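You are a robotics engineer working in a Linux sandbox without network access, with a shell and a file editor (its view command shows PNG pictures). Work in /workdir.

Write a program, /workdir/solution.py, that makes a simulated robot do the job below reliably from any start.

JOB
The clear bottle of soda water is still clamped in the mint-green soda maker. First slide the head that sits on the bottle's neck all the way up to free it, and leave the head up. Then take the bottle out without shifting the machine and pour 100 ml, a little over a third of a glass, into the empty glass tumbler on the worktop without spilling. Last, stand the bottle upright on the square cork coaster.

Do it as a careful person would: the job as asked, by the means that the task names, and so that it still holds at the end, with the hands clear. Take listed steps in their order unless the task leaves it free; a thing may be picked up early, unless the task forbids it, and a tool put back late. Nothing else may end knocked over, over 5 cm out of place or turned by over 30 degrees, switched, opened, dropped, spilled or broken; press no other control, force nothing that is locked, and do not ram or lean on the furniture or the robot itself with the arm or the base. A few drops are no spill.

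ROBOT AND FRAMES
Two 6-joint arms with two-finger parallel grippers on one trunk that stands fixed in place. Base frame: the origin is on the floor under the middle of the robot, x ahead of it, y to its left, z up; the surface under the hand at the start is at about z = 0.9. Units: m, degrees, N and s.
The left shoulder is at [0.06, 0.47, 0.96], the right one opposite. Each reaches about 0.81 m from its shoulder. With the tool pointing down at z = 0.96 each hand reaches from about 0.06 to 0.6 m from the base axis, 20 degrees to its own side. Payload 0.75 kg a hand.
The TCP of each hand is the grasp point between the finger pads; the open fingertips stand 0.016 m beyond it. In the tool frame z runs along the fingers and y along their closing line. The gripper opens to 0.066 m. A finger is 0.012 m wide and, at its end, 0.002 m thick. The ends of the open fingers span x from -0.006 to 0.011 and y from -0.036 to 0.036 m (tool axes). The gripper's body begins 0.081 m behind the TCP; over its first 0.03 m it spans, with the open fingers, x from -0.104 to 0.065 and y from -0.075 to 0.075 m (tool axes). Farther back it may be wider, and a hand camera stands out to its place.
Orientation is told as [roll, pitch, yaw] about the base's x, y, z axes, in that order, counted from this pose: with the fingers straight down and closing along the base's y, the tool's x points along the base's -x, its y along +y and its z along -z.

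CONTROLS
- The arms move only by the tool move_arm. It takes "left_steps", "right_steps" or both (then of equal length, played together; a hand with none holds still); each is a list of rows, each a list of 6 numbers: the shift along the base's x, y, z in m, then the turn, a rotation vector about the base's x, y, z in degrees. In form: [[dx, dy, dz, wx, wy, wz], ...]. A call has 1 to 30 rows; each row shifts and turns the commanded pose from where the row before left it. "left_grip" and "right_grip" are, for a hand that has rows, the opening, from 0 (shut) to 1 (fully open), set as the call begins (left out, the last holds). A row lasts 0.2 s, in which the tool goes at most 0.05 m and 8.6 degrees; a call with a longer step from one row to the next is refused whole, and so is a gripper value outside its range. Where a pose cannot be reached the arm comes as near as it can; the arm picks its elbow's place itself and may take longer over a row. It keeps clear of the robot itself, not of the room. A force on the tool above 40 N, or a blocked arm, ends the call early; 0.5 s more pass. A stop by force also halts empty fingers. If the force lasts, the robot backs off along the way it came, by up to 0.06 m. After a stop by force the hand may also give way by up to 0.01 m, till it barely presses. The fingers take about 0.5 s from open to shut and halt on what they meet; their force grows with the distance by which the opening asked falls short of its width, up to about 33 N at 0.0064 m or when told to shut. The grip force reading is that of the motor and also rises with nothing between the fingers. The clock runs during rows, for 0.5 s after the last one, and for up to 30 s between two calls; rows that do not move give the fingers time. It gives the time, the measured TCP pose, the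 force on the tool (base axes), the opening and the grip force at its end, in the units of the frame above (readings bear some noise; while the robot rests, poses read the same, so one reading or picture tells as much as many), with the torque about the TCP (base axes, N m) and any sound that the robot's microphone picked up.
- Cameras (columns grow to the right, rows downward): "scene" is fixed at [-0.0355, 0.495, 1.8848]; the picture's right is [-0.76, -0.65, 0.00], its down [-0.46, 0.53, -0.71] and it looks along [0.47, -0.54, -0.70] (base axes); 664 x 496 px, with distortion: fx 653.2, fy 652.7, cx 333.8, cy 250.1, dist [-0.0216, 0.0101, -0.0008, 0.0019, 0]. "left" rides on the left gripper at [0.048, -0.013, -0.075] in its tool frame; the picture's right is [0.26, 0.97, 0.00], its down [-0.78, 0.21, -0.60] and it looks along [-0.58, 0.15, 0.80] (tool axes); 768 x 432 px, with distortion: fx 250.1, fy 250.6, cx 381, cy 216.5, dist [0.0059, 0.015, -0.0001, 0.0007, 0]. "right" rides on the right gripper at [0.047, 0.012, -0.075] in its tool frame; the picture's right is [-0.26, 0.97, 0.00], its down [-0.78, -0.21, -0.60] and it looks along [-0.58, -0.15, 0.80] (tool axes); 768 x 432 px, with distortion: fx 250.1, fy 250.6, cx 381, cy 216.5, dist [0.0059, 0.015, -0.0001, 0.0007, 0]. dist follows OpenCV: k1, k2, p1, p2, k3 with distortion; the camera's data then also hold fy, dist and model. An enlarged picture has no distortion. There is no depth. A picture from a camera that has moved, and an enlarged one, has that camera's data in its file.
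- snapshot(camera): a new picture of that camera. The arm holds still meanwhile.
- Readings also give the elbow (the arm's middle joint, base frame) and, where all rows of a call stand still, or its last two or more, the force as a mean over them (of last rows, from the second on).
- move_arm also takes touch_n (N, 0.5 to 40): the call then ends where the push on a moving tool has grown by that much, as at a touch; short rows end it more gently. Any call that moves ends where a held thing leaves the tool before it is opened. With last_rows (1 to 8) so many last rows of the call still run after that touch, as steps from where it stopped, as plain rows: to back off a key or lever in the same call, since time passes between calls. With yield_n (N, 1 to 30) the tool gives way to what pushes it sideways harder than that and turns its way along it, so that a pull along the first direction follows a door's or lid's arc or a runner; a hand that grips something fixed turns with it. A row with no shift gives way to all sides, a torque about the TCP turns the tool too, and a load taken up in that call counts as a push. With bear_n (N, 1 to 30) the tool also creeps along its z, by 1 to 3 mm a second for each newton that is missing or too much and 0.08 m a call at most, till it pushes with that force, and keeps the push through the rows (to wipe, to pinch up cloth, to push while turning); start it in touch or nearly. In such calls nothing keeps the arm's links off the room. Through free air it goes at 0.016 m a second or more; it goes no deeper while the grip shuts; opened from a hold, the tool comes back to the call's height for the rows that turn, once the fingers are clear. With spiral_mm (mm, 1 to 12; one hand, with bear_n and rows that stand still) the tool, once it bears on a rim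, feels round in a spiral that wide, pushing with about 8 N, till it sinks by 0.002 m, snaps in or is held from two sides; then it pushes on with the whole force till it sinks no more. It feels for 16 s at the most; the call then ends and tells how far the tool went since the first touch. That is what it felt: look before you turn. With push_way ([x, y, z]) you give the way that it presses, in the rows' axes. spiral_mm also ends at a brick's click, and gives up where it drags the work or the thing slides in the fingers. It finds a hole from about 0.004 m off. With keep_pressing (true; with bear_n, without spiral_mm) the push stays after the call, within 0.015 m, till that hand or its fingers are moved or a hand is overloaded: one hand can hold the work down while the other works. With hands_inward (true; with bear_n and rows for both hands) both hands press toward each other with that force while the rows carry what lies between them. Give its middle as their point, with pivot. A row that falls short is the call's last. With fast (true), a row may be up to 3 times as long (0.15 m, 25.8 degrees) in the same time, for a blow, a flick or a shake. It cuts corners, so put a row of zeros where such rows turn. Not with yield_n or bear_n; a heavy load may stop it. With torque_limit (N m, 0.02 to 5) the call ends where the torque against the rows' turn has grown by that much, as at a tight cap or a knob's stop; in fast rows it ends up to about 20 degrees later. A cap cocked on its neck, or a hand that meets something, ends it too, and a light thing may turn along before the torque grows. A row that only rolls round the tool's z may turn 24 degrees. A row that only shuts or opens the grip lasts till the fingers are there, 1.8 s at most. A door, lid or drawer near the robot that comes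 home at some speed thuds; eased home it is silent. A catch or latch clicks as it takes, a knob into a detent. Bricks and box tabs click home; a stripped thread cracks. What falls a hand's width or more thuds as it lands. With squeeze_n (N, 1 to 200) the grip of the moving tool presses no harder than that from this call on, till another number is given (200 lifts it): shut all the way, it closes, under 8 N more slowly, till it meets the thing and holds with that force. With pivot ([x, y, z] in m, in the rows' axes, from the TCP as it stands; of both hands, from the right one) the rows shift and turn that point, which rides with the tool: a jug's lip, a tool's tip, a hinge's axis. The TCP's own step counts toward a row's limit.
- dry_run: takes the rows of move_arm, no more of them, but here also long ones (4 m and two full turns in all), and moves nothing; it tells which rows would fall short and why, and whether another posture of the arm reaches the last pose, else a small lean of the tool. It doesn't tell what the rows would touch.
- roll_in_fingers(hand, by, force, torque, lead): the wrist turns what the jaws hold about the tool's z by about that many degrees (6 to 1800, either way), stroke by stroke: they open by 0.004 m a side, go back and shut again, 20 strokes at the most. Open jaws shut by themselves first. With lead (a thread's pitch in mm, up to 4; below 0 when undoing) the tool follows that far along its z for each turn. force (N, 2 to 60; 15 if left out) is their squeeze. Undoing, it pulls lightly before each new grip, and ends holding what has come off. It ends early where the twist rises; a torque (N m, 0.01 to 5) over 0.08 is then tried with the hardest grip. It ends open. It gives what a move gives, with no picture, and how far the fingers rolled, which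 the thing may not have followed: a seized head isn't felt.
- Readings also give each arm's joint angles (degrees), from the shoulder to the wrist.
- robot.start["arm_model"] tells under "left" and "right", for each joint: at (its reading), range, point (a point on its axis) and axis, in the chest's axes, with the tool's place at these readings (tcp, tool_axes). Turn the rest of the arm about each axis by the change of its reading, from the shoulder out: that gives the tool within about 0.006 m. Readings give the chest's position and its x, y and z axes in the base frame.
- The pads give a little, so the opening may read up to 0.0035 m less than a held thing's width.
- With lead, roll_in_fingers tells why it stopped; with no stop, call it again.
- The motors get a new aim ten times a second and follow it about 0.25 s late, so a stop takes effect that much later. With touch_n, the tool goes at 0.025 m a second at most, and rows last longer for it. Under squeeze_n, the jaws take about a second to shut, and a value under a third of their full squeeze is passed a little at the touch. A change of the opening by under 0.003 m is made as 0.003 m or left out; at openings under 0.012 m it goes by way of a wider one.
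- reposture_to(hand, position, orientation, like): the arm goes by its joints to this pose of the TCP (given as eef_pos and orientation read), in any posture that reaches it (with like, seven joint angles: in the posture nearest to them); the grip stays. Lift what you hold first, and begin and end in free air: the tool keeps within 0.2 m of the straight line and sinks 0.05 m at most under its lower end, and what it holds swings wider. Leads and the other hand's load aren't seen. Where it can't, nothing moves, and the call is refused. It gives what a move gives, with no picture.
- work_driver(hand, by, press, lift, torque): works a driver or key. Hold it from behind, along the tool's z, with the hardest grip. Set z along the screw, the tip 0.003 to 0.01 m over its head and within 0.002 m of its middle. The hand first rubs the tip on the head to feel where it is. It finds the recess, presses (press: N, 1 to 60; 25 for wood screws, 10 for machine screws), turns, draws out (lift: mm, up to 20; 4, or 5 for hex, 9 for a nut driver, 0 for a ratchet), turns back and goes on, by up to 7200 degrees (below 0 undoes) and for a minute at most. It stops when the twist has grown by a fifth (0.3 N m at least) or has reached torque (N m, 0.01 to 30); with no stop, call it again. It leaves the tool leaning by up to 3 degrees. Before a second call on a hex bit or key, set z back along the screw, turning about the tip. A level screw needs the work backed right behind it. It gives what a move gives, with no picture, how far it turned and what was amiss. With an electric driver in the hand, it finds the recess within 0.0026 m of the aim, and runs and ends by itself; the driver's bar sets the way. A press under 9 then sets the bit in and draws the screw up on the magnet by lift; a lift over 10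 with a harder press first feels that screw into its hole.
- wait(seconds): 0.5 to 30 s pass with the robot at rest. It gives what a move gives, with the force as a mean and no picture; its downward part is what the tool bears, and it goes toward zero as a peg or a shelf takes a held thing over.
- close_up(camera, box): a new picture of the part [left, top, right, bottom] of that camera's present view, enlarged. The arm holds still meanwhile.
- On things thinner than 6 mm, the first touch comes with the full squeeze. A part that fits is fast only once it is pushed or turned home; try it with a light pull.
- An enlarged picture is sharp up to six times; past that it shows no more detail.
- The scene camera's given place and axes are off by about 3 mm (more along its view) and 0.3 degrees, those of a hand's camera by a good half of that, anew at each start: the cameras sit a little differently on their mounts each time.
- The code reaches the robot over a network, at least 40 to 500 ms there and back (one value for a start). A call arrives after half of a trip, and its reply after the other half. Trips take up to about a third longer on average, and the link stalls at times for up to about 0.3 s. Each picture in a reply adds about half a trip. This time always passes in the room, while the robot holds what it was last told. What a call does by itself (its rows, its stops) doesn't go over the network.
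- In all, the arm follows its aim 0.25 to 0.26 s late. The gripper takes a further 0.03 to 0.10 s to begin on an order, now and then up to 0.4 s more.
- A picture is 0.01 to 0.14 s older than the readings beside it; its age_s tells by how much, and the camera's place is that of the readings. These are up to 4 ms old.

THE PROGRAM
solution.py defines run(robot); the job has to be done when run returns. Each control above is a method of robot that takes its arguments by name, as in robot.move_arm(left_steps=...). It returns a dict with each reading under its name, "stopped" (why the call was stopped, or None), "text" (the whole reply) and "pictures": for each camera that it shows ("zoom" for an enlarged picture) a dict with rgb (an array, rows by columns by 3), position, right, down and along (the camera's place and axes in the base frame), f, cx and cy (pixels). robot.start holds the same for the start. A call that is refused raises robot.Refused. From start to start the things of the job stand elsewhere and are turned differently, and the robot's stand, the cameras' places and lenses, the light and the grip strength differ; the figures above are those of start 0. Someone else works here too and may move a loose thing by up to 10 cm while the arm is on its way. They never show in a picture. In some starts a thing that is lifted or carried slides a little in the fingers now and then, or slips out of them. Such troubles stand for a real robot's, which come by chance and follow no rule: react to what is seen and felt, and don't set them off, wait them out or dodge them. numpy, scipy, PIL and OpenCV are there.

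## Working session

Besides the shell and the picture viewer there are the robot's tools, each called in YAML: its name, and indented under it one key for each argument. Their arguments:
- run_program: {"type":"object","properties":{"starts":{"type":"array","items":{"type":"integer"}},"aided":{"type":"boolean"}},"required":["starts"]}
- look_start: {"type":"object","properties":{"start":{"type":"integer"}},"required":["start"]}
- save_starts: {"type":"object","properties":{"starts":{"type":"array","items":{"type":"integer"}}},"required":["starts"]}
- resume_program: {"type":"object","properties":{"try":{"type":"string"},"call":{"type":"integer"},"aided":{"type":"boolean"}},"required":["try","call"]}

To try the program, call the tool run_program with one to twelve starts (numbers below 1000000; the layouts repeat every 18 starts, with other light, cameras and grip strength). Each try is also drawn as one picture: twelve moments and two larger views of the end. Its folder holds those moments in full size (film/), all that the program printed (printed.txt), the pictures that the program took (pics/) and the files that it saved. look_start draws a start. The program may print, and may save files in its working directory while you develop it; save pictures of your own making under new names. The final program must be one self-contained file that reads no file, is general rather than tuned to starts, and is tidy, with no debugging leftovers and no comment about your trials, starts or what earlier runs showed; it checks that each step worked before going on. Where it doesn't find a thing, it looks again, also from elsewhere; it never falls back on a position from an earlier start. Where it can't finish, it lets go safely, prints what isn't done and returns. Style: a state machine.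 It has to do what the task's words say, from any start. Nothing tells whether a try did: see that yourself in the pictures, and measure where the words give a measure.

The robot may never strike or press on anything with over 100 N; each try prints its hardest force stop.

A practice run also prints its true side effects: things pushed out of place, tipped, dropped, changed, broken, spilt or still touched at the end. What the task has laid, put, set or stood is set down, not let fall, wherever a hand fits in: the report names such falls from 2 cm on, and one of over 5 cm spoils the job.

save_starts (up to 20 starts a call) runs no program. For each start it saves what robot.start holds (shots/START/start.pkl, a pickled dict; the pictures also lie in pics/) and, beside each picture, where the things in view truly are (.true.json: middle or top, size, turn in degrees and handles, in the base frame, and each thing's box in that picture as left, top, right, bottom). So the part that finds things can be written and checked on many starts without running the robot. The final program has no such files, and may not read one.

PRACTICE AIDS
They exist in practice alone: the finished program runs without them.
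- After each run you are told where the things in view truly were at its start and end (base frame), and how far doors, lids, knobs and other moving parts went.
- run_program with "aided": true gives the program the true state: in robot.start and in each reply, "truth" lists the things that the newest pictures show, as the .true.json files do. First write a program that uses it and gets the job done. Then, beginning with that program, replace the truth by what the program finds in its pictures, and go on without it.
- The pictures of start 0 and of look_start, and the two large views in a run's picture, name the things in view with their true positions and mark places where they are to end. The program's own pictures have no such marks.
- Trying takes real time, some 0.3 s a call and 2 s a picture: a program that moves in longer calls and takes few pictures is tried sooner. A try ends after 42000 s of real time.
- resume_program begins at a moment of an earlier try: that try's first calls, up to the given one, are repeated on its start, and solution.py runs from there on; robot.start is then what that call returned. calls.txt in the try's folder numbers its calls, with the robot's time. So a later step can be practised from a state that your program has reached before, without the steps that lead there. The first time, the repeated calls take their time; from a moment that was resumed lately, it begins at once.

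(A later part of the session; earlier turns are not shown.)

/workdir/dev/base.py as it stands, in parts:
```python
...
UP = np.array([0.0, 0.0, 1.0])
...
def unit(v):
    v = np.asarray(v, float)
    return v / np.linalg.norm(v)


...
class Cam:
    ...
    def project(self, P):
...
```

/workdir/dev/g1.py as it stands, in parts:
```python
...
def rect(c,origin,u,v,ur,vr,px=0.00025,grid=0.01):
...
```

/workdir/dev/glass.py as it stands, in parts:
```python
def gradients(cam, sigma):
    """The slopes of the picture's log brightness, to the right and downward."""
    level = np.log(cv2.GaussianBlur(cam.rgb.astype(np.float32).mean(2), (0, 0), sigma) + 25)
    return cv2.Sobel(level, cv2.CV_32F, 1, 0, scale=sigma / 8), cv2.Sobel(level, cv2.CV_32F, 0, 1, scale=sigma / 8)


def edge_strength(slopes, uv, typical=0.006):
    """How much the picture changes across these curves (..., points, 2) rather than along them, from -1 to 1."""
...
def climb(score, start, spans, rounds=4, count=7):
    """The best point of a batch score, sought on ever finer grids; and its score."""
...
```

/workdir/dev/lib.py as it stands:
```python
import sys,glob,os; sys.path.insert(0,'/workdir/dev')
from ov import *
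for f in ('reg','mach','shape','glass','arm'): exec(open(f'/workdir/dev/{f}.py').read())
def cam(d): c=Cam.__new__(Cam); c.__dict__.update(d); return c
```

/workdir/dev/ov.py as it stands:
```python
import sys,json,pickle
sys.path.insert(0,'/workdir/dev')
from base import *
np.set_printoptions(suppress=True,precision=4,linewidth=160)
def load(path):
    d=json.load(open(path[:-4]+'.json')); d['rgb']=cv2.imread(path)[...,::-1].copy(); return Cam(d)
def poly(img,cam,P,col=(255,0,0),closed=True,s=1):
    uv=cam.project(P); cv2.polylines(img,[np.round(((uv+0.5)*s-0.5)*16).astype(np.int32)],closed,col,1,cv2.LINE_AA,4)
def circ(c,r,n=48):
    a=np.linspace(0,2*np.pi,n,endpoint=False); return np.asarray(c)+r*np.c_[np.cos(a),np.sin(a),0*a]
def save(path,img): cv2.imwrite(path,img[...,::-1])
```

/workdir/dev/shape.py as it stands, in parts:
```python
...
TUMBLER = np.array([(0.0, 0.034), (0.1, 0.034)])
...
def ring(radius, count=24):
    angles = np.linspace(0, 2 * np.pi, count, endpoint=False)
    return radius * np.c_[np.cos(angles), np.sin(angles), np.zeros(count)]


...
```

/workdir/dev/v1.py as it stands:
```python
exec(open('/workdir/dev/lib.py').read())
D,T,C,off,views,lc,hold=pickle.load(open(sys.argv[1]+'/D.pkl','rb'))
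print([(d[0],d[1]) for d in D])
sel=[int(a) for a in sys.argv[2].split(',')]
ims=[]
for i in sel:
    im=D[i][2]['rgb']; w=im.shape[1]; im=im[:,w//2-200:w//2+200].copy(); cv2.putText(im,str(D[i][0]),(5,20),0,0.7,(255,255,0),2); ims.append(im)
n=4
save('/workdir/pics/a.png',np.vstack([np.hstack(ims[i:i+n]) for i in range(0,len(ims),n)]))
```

```bash
cd /workdir; for d in $(ls -d runs/* | tail -2); do echo $d; sed -n '/== TAKE_OUT/,$p' $d/log.txt | sed 's/head=.*B=/B=/; s/q=\[[^]]*\]//; s/F=\[[^]]*\]//' | grep -v '^az\|things\|^open\|^off' | cut -c1-170; done; python3 dev/v1.py runs/019_start0 1,3,5,7,9,11,13,16
```

```text
runs/019_start0
== TAKE_OUT call 40
rest: t=88.8 p=[ 0.33   -0.3269  1.1934]  gap=0.066  B=[0.511, 0.165, 1.01] tilt=0
machine [0.5112 0.1625 0.0558 0.055 ] [103 143  42]
at neck: t=103.9 p=[0.5134 0.1615 1.0912] err=[ 2.3 -1.  -0.3] rot=[-0.  -0.1 -0.1]  gap=0.066  B=[0.511, 0.165, 1.01] tilt=0
mouth [13.9  1.8 -0.5] 0.5 0.031
shut: t=106.2 p=[0.5127 0.1629 1.0924] err=[1.6 0.4 0.9] rot=[-0.1  0.3  0.1]  gap=0.031  B=[0.51, 0.165, 1.011] tilt=0
lift: t=109.2 p=[0.5122 0.1607 1.1148] err=[-0.6 -2.2  0.5] rot=[-0.2 -0.1 -0.1]  gap=0.0307  B=[0.51, 0.163, 1.033] tilt=1
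mouth [14.4  0.6 -0.8] 0.5 0.0307
slide -0.0004931034482758608 0.0011999999999999927
out: t=113.4 p=[0.3823 0.1961 1.1147]  gap=0.0307  B=[0.379, 0.198, 1.034] tilt=1
== PARK call 56
park [0.3663 0.0223 0.9   ] [ 0.4727 -0.0848  0.9   ] [ 0.4707 -0.3598  0.9   ]
mouth [14.5  0.7 -0.8] 0.53 0.0307
slide -0.0006056034482758606 0.0011999999999999927
touch: t=123.5 p=[0.3683 0.0237 1.0759] err=[1.2 1.5 0.1] rot=[ 0.1 -0.1  0.2]  gap=0.0307  B=[0.366, 0.025, 0.995] tilt=1
rest: t=124.9 p=[0.3683 0.0231 1.0753] err=[ 1.2  0.9 -0.5] rot=[ 0.2 -0.4  0.1]  gap=0.0307  B=[0.366, 0.025, 0.995] tilt=1
== PICK_UP call 66
at neck: t=148.3 p=[0.3718 0.0241 1.0755] err=[ 3.   0.3 -0. ] rot=[-0.1 -0.2 -0.1]  gap=0.066  B=[0.366, 0.024, 0.994] tilt=0
mouth [12.5  0.1 -4.1] 0.43 0.0312
shut: t=150.3 p=[0.3711 0.0244 1.0769] err=[2.4 0.6 1.4] rot=[0.1 0.1 0.2]  gap=0.0312  B=[0.366, 0.024, 0.995] tilt=0
lift: t=152.9 p=[0.3708 0.025  1.0974]  gap=0.0312  B=[0.366, 0.025, 1.015] tilt=0
mouth [12.9  0.5 -3.8] 0.47 0.0312
slide -0.00041249999999999967 0.0
== POUR call 83
mouth [12.8  0.1 -2.9] 0.6 0.0312
slide -0.0002999999999999999 0.0
watch -35 [  77.4325   12.962   117.2828 -120.7869   46.9451  -43.5276]
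watch: t=163.6 p=[0.3031 0.0174 1.0082]  gap=0.0658  B=[0.453, -0.187, 1.015] tilt=0
70: t=171.3 p=[ 0.4712 -0.112   1.0442] err=[ 0.5 -1.8 -1.2] rot=[ 1.4  0.  -0.2]  gap=0.03  B=[0.451, -0.185, 1.012] tilt=67
82: t=176.7 p=[ 0.4716 -0.1078  1.038 ] err=[ 0.4 -0.3 -0.7] rot=[ 1.2  0.  -0.1]  gap=0.03  B=[0.45, -0.185, 1.024] tilt=79
85: t=184.2 p=[ 0.4714 -0.1064  1.0377] err=[ 0.1  0.3 -1.8] rot=[-0.2  0.1 -0.1]  gap=0.03  B=[0.45, -0.185, 1.029] tilt=83
87: t=191.1 p=[ 0.4717 -0.1045  1.0432] err=[0.3 1.7 3.2] rot=[ 0.7 -0.3  0.5]  gap=0.03  B=[0.451, -0.184, 1.036] tilt=84
89: t=198.3 p=[ 0.4718 -0.1058  1.0378] err=[ 0.3 -0.2 -2.6] rot=[-0.2  0.4 -0.1]  gap=0.03  B=[0.45, -0.185, 1.035] tilt=87
91: t=204.6 p=[ 0.4713 -0.1047  1.0422] err=[-0.3  0.4  1.4] rot=[ 0.1 -0.2  0. ]  gap=0.03  B=[0.45, -0.184, 1.042] tilt=89
93: t=212.8 p=[ 0.4712 -0.1029  1.0407] err=[-0.5  1.6 -0.6] rot=[0.2 0.4 0.2]  gap=0.0297  B=[0.45, -0.183, 1.044] tilt=91
95: t=219.9 p=[ 0.4719 -0.1041  1.0416] err=[ 0.1 -0.2 -0. ] rot=[-0.4  0.1 -0.1]  gap=0.0297  B=[0.45, -0.183, 1.049] tilt=94
back: t=231.2 p=[ 0.4571 -0.1906  1.0988]  gap=0.0297  B=[0.451, -0.184, 1.015] tilt=2
mouth [11.5  1.7 -9.5] 0.51 0.0297
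slide 0.000980603448275861 0.0059999999999999915
== STAND call 143
mouth [11.9  1.9 -8.7] 0.41 0.0297
slide 0.0005737068965517237 0.0059999999999999915
touch: t=240.8 p=[ 0.4724 -0.3625  1.0839] err=[-0.4 -1.9  1.4] rot=[-0.1 -0.1 -0.3]  gap=0.0297  B=[0.467, -0.356, 1.001] tilt=2
rest: t=242.2 p=[ 0.4719 -0.3618  1.0835] err=[-0.9 -1.2  1. ] rot=[-0.4 -0.3 -0.4]  gap=0.0297  B=[0.467, -0.356, 1.001] tilt=2
== DONE call 154
runs/019_start1
== TAKE_OUT call 40
rest: t=88.5 p=[ 0.3306 -0.327   1.1926]  gap=0.0657  B=[0.51, 0.266, 1.01] tilt=0
machine [0.5079 0.2707 0.9546 0.055 ] [106 138  32]
at neck: t=99.9 p=[0.5104 0.2705 1.0917] err=[ 2.5 -0.2  0.2] rot=[ 0.1 -0.1  0.2]  gap=0.0661  B=[0.51, 0.266, 1.01] tilt=0
mouth [13.4  1.2 -0.3] 0.45 0.0319
shut: t=102.1 p=[0.5112 0.2705 1.0915] err=[ 3.3 -0.2  0. ] rot=[-0.3 -0.2 -0. ]  gap=0.0319  B=[0.51, 0.266, 1.011] tilt=0
lift: t=105.0 p=[0.5115 0.2719 1.1137] err=[0.3 1.3 0.1] rot=[-0.   0.1  0. ]  gap=0.0315  B=[0.51, 0.267, 1.033] tilt=1
mouth [13.   0.8 -0.6] 0.44 0.0315
slide 0.0004181034482758639 0.0015999999999999903
out: t=109.1 p=[0.3774 0.2821 1.1114]  gap=0.0315  B=[0.376, 0.277, 1.031] tilt=1
== PARK call 53
park [ 0.3882 -0.0513  0.9   ] [0.3416 0.1246 0.9   ] [ 0.4526 -0.2264  0.9   ]
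mouth [14.4  0.1 -2.8] 0.48 0.0312
slide -0.000980603448275861 0.002799999999999997
touch: t=124.5 p=[ 0.3923 -0.0535  1.0776] err=[1.1 0.2 3. ] rot=[ 0.1 -0.6  0.2]  gap=0.0312  B=[0.39, -0.057, 0.995] tilt=1
rest: t=126.0 p=[ 0.3916 -0.0538  1.0775] err=[ 0.4 -0.1  3. ] rot=[ 0.1 -1.  -0.1]  gap=0.0312  B=[0.39, -0.058, 0.995] tilt=1
== PICK_UP call 66
at neck: t=146.5 p=[ 0.3926 -0.0504  1.0754] err=[ 0.9  0.8 -0.1] rot=[0.1 0.1 0. ]  gap=0.0657  B=[0.389, -0.059, 0.994] tilt=0
mouth [10.7  0.7 -3.7] 0.5 0.0308
shut: t=148.7 p=[ 0.3927 -0.0508  1.076 ] err=[1.  0.4 0.5] rot=[ 0.1 -0.2  0.2]  gap=0.0308  B=[0.389, -0.058, 0.995] tilt=0
lift: t=151.1 p=[ 0.3942 -0.0513  1.0961]  gap=0.0308  B=[0.389, -0.057, 1.015] tilt=1
mouth [11.2 -0.2 -4. ] 0.47 0.0308
slide -0.0004875000000000001 0.0
== POUR call 80
mouth [10.2  0.4 -3.5] 0.39 0.0308
slide 0.0004875000000000001 0.0
watch -35 [107.6042 -24.5208 158.8885 -95.9767  70.7772 -47.004 ]
watch: t=158.5 p=[0.1745 0.2269 1.0052]  gap=0.0661  B=[0.335, 0.013, 1.014] tilt=0
70: t=165.8 p=[0.3423 0.0985 1.0448] err=[-0.  -0.8  0. ] rot=[1.4 0.3 0.1]  gap=0.0308  B=[0.336, 0.016, 1.014] tilt=67
82: t=171.0 p=[0.3417 0.1017 1.0374] err=[-0.6 -0.3 -0.7] rot=[0.6 0.  0.1]  gap=0.0308  B=[0.335, 0.014, 1.025] tilt=80
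85: t=178.0 p=[0.3409 0.1034 1.0383] err=[-1.5  0.7 -0.6] rot=[ 0.7 -0.   0.2]  gap=0.0308  B=[0.334, 0.015, 1.03] tilt=83
87: t=185.8 p=[0.3436 0.1037 1.0396] err=[1.2 0.4 0.2] rot=[-0.   0.2 -0.3]  gap=0.0308  B=[0.336, 0.016, 1.034] tilt=86
89: t=191.7 p=[0.3423 0.1039 1.0418] err=[-0.1  0.1  2. ] rot=[-0.3  0.2  0.3]  gap=0.0304  B=[0.336, 0.016, 1.04] tilt=88
91: t=197.8 p=[0.3413 0.1049 1.0417] err=[-1.1  0.5  1.4] rot=[ 0.2 -0.2  0.5]  gap=0.0304  B=[0.335, 0.016, 1.042] tilt=89
93: t=205.4 p=[0.3416 0.1053 1.0418] err=[-0.8  0.4  1.1] rot=[-0.2 -0.2  0.1]  gap=0.0304  B=[0.335, 0.017, 1.045] tilt=92
95: t=211.5 p=[0.3427 0.1044 1.0429] err=[ 0.3 -1.1  1.8] rot=[-0.  -0.2 -0.3]  gap=0.0304  B=[0.335, 0.016, 1.049] tilt=93
back: t=222.6 p=[0.3409 0.0193 1.0995]  gap=0.0304  B=[0.335, 0.016, 1.017] tilt=2
mouth [11.   2.4 -3.5] 0.3 0.0304
slide -0.0003056034482758624 0.0016000000000000042
== STAND call 140
mouth [ 9.4  0.5 -1.1] 0.41 0.0304
slide 0.0012806034482758626 0.0016000000000000042
touch: t=232.6 p=[ 0.456  -0.2274  1.0825] err=[ 1.7 -1.2  0.2] rot=[-0.5 -0.6 -0.4]  gap=0.0304  B=[0.45, -0.231, 1.0] tilt=2
rest: t=234.0 p=[ 0.4562 -0.2271  1.083 ] err=[ 1.9 -0.8  0.7] rot=[-0.5 -1.  -0.4]  gap=0.0304  B=[0.45, -0.231, 1.0] tilt=1
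== DONE call 151
[(0, 166.4), (70, 172.6), (82, 178.0), (82.5, 181.9), (85, 186.0), (85.5, 190.0), (87, 192.5), (87.5, 196.5), (89, 199.7), (89.5, 203.6), (91, 207.0), (91.5, 210.9), (93, 214.1), (93.5, 218.0), (95, 221.2), (95.5, 225.1), (100, 232.5)]
```

View /workdir/pics/a.png

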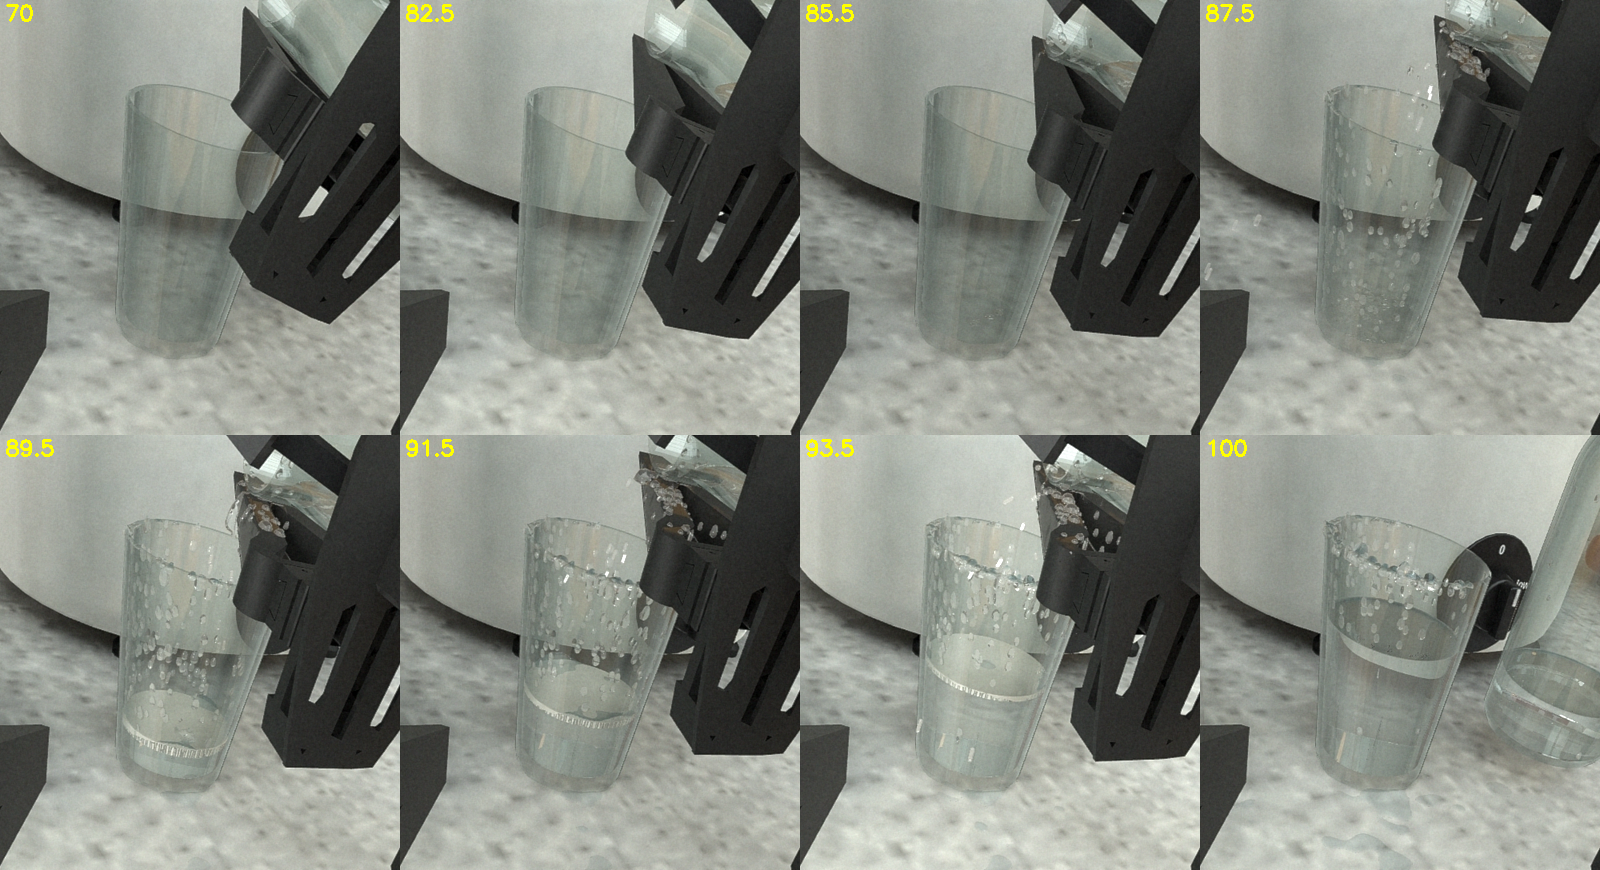

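```bash
cd /workdir
sed -n '/preload/,/TAKE_OUT/p' runs/019_start1/log.txt | sed 's/q=\[[^]]*\]//; s/t=.*gap=[0-9.]*//' | cut -c1-150
```

```text
preload [  4.8 -58.1  -3. ]:  F=[  5.  -4. -16.] head=0.055 [0.512, 0.25, 1.139] B=[0.512, 0.265, 1.01] tilt=0
rise 6.0 finger [  4.9 -58.4   0.7]:  F=[  6.  -4. -15.] head=0.0515 [0.512, 0.251, 1.142] B=[0.512, 0.265, 1.011] tilt=0
rise 12.0 finger [  5.2 -58.4   6.1]:  F=[  1.  -2. -15.] head=0.046 [0.512, 0.251, 1.148] B=[0.512, 0.265, 1.011] tilt=0
rise 26.0 finger [  5.8 -58.6  20.8]:  F=[  1.  -3. -14.] head=0.0316 [0.513, 0.25, 1.162] B=[0.513, 0.265, 1.011] tilt=0
rise 40.0 finger [  5.8 -58.2  32.1]:  F=[  1.  -0. -18.] head=0.0205 [0.513, 0.251, 1.173] B=[0.513, 0.265, 1.011] tilt=0
rise 52.2 finger [  5.  -57.6  44.9]:  F=[  5.  -4. -15.] head=0.0077 [0.512, 0.251, 1.186] B=[0.512, 0.266, 1.011] tilt=0
head_lift [0.5085 0.2722 0.8799 0.0511] [ 2 43 38]
offset -0.00303852069189392 -0.006178273364164613
rise 55.5 finger [  4.2 -56.7  48.4]:  F=[ -0.   0. -16.] head=0.0043 [0.51, 0.252, 1.189] B=[0.51, 0.266, 1.011] tilt=0
rise 56.7 finger [  4.  -56.9  50. ]:  F=[  2.  -1. -14.] head=0.0027 [0.51, 0.252, 1.191] B=[0.51, 0.266, 1.011] tilt=0
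unloaded [  3.7 -56.7  49.7]:  F=[ 7. -6.  1.] head=0.0025 [0.51, 0.252, 1.191] B=[0.51, 0.266, 1.01] tilt=0
down [  2.7 -55.4  44.1]:  F=[ 2. -2.  7.] head=0.0026 [0.51, 0.252, 1.191] B=[0.51, 0.266, 1.01] tilt=0
back:  F=[  8. -10.  -3.] head=0.0026 [0.51, 0.252, 1.191] B=[0.51, 0.266, 1.01] tilt=0
Rback:  F=[15. 20. 12.] head=0.0026 [0.51, 0.252, 1.191] B=[0.51, 0.266, 1.01] tilt=0
head_lift [0.5073 0.2724 1.14   0.0555] [15 71 30]
== TAKE_OUT call 40
```

```bash
cd /workdir && cat > dev/v2.py <<'E'
exec(open('/workdir/dev/lib.py').read())
rows=[]
for r in ('019_start0','019_start1'):
    D,T,C,off,views,lc,hold=pickle.load(open(f'runs/{r}/D.pkl','rb'))
    a=[d for d in D if d[0]==91][0]
    big=cv2.resize(a[4]['rgb'][60:330,150:600],None,fx=1.6,fy=1.6)
    ims=[big]+[cv2.resize(d[2]['rgb'][:290,250:560],(462,432)) for d in D if d[0] in (87,91)]
    rows.append(np.hstack(ims))
save('/workdir/pics/a.png',np.vstack(rows))
E
python3 dev/v2.py
```

```text
(no output)
```

View /workdir/pics/a.png

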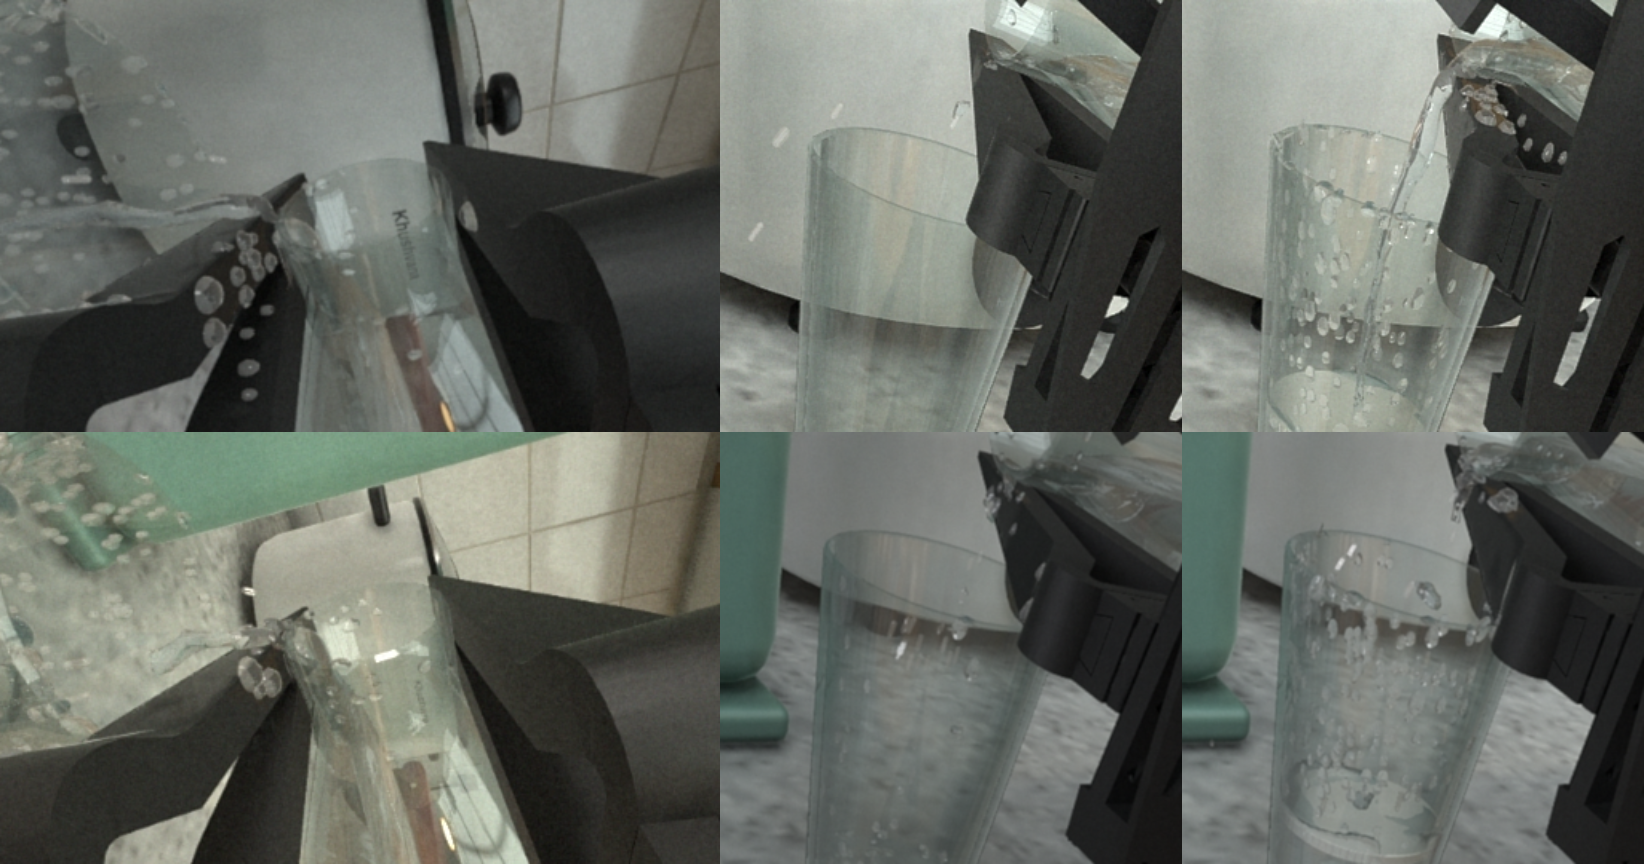

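```bash
cd /workdir && cat > dev/t8.py <<'E'
exec(open('/workdir/dev/lib.py').read())
from g1 import rect
out=[]
for side,path,mount,Rm in (('left','runs/018_start0/pics/057_left.png',[0.048,-0.013,-0.075],[[0.26,0.97,0],[-0.78,0.21,-0.6],[-0.58,0.15,0.8]]),):
    c=load(path); Rm=Rot.from_matrix(np.array(Rm)).as_matrix(); R=c.R.T@Rm; p=c.pos-R@mount
    for y in (0.033,-0.033):
        out.append(rect(c,p+y*R[:,1],R[:,2],R[:,0],(-0.05,0.03),(-0.035,0.035),px=0.000125))
save('pics/a.png',np.clip((np.hstack(out)/255.)**0.6*255,0,255).astype(np.uint8))
E
python3 dev/t8.py
```

```text
Traceback (most recent call last):
  File "/workdir/dev/t8.py", line 5, in <module>
    c=load(path); Rm=Rot.from_matrix(np.array(Rm)).as_matrix(); R=c.R.T@Rm; p=c.pos-R@mount
  File "/workdir/dev/ov.py", line 6, in load
    d=json.load(open(path[:-4]+'.json')); d['rgb']=cv2.imread(path)[...,::-1].copy(); return Cam(d)
                ~~~~^^^^^^^^^^^^^^^^^^^
FileNotFoundError: [Errno 2] No such file or directory: 'runs/018_start0/pics/057_left.json'
```

```bash
cd /workdir && sed -i 's#018_start0/pics/057#017_start0/pics/057#' dev/t8.py && python3 dev/t8.py && echo ok
```

```text
ok
```

View /workdir/pics/a.png

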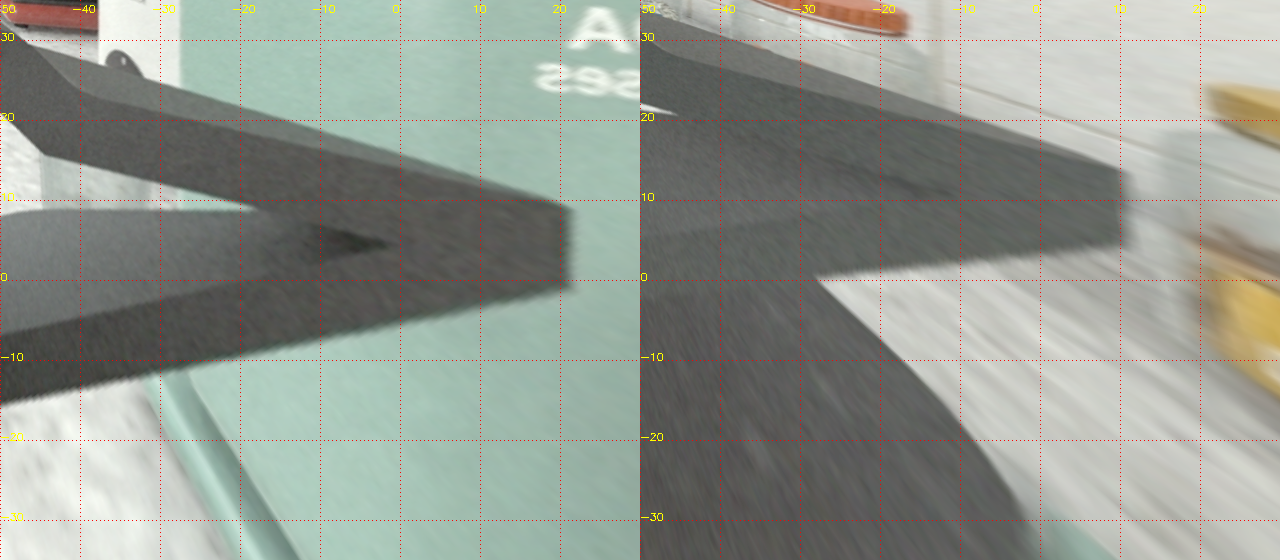

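```bash
cd /workdir && cat > dev/t9.py <<'E'
exec(open('/workdir/dev/lib.py').read())
from g1 import rect
out=[]
for r,idx in (('019_start0',(0,11,16)),('019_start1',(0,16))):
    D,T,C,off,views,lc,hold=pickle.load(open(f'runs/{r}/D.pkl','rb'))
    for i in idx:
        c=cam(D[i][2]); d=unit((T-c.pos)*[1,1,0]); u=np.cross(d,UP)
        out.append(rect(c,T,u,UP,(-0.042,0.042),(-0.025,0.115),px=0.00022,grid=0.02))
    print(np.linalg.norm((T-c.pos)[:2]),c.pos[2]-.9)
save('pics/a.png',np.hstack(out))
E
python3 dev/t9.py
```

```text
0.260880300379786 0.168096552693339
0.26187731287327615 0.16524819358212095
```

View /workdir/pics/a.png

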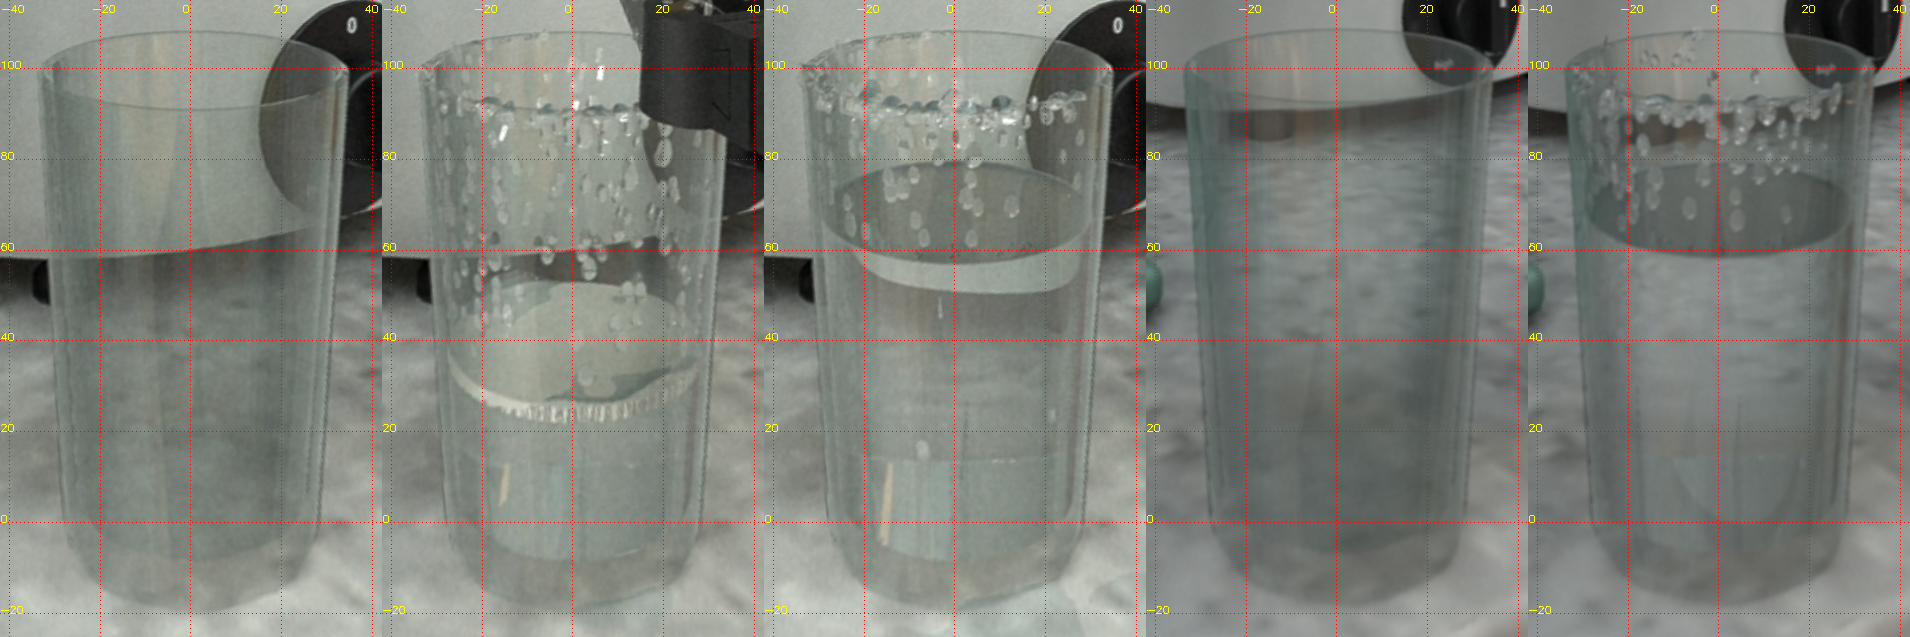

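```bash
cd /workdir && sed -i 's/^TUMBLER = .*/TUMBLER = np.array([(0.0, 0.028), (0.1, 0.034)])\nTUMBLER_INSIDE = np.array([(0.009, 0.0257), (0.1, 0.0308)])/' dev/shape.py && cat >> dev/glass.py <<'E'


def arc(cam, middle, radius, start, stop, count):
    """Part of a level circle, by the angle from the side that faces the camera; as offsets from its middle."""
    near = unit((cam.pos - middle) * [1, 1, 0])
    angles = np.radians(np.linspace(start, stop, count))[:, None]
    return radius * (np.cos(angles) * near + np.sin(angles) * np.cross(UP, near))


def flanks(cam, foot, profile, count):
    """The two side lines of an upright vessel as this camera sees them; as offsets from its foot."""
    heights = np.linspace(profile[0, 0], profile[-1, 0], count)
    radii = np.interp(heights, *profile.T)
    slopes = np.gradient(radii, heights)
    away = cam.pos - foot
    near = unit(away * [1, 1, 0])
    cosine = np.clip((radii + slopes * (away[2] - heights)) / (away @ near), -1, 1)
    return np.array([heights[:, None] * UP + radii[:, None] * (cosine[:, None] * near + side * np.sqrt(1 - cosine[:, None] ** 2) * np.cross(UP, near))
                     for side in (1, -1)])


def fit_tumbler(cam, foot):
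    """The tumbler's foot fitted to its outline in a close picture, and how well the outline shows."""
    height, radius = TUMBLER[-1]
    curves = np.array([*flanks(cam, foot, TUMBLER, 50), arc(cam, foot, TUMBLER[0, 1], -80, 80, 50),
                       height * UP + arc(cam, foot, radius, -90, 90, 50), height * UP + arc(cam, foot, radius, 90, 270, 50)])
    axes = np.array([unit(np.cross(UP, foot - cam.pos)), UP, unit(foot + 0.05 * UP - cam.pos)])
    shift = np.zeros(3)
    for sigma, spans, count in ((2.5, (0.008, 0.005, 0.01), 17), (1.3, (0.001, 0.001, 0.004), 9)):
        slopes = gradients(cam, sigma)

        def score(shifts):
            return edge_strength(slopes, cam.project(foot + (shifts @ axes)[:, None, None] + curves)).mean((1, 2))
        shift, quality = climb(score, shift, spans, 2, count)
    return foot + shift @ axes, quality


LEVELS = np.arange(0.009, 0.09, 0.00025)


def surface_scores(cam, foot):
    """For each of the LEVELS, how well the near and the far edge of a water surface show there."""
    halves = np.array([arc(cam, foot, 1, -75, 75, 60), arc(cam, foot, 1, 105, 255, 60)])
    points = foot + LEVELS[:, None, None, None] * UP + np.interp(LEVELS, *TUMBLER_INSIDE.T)[:, None, None, None] * halves
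    return edge_strength(gradients(cam, 1.5), cam.project(points), 0.008).mean(2)
E
cat > dev/t10.py <<'E'
exec(open('/workdir/dev/lib.py').read())
rows=[];ims=[]
for r in sys.argv[1:]:
    D,T,C,off,views,lc,hold=pickle.load(open(f'runs/{r}/D.pkl','rb'))
    c=cam(D[1][2]); t0=time.time(); F,q=fit_tumbler(c,T); print((F-T)*1000,q,time.time()-t0)
    ref=surface_scores(c,F); strip=[]
    for d in D[2:]:
        s=surface_scores(cam(d[2]),F); e=s-np.maximum(ref,0)*0.7
        tot=e.sum(1); i=tot.argmax(); far=np.abs(LEVELS-LEVELS[i])>0.0015
        print(d[0],d[1],'%.1f'%(LEVELS[i]*1000),e[i].round(2),'next %.1f %.2f'%(LEVELS[far][tot[far].argmax()]*1000,tot[far].max()))
        strip.append(np.repeat(np.c_[e,np.zeros(len(e))-1],14,1))
    rows.append(np.clip(np.hstack(strip)[::-1]*255+30,0,255).astype(np.uint8))
    im=c.rgb.copy()
    for cv in [*flanks(c,F,TUMBLER,20),0.1*UP+ring(.034),ring(.028),0.009*UP+ring(.0257)]:
        for u in c.project(F+cv): cv2.circle(im,tuple(np.round(u).astype(int)),1,(255,0,0),-1)
    ims.append(im[60:384,234:534])
save('pics/a.png',np.vstack([np.hstack([np.dstack([a]*3),b]) for a,b in zip(rows,ims)]))
E
python3 dev/t10.py 019_start0 019_start1
```

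```text
[ 0.4022 -1.785  -0.0003] 0.4208649196993532 0.4567573070526123
82 178.0 37.5 [-0.05  0.1 ] next 35.3 0.04
82.5 181.9 36.3 [-0.01  0.15] next 38.3 0.04
85 186.0 37.3 [-0.01  0.08] next 49.8 0.01
85.5 190.0 36.3 [-0.01  0.1 ] next 37.8 0.01
87 192.5 36.3 [0.01 0.1 ] next 37.8 0.06
87.5 196.5 83.5 [-0.22  0.17] next 28.0 -0.05
89 199.7 14.8 [0.41 0.45] next 11.3 0.41
89.5 203.6 25.8 [0.64 0.45] next 19.8 0.38
91 207.0 29.0 [0.62 0.57] next 24.5 0.25
91.5 210.9 39.8 [ 0.46 -0.03] next 36.3 0.17
93 214.1 45.5 [0.49 0.45] next 44.0 -0.08
93.5 218.0 53.0 [0.6  0.57] next 50.0 0.30
95 221.2 59.3 [0.68 0.43] next 55.5 0.46
95.5 225.1 68.0 [0.62 0.64] next 63.5 0.17
100 232.5 69.3 [0.7  0.42] next 67.8 0.54
[ 6.1261 -2.9036 -1.3221] 0.5643003359458496 0.32864975929260254
82 172.2 76.5 [-0.1   0.16] next 80.5 0.05
82.5 175.9 69.5 [-0.01  0.13] next 74.3 0.06
85 180.0 80.5 [-0.01  0.09] next 74.0 0.05
85.5 184.0 80.5 [-0.03  0.13] next 69.5 0.06
87 187.0 83.3 [-0.06  0.  ] next 85.5 -0.07
87.5 190.7 12.3 [0.59 0.62] next 13.8 0.54
89 192.9 16.3 [0.31 0.4 ] next 17.8 0.58
89.5 196.8 28.5 [0.36 0.25] next 27.0 0.32
91 199.8 27.0 [ 0.65 -0.34] next 28.5 0.30
91.5 203.6 37.8 [ 0.65 -0.03] next 39.3 0.35
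93 206.6 47.0 [0.44 0.05] next 42.8 0.30
93.5 210.4 57.3 [0.56 0.03] next 55.0 0.43
95 212.8 56.3 [0.33 0.02] next 59.3 0.28
95.5 216.6 68.8 [0.23 0.04] next 65.3 0.01
100 223.8 69.3 [0.87 0.16] next 67.8 0.46
```

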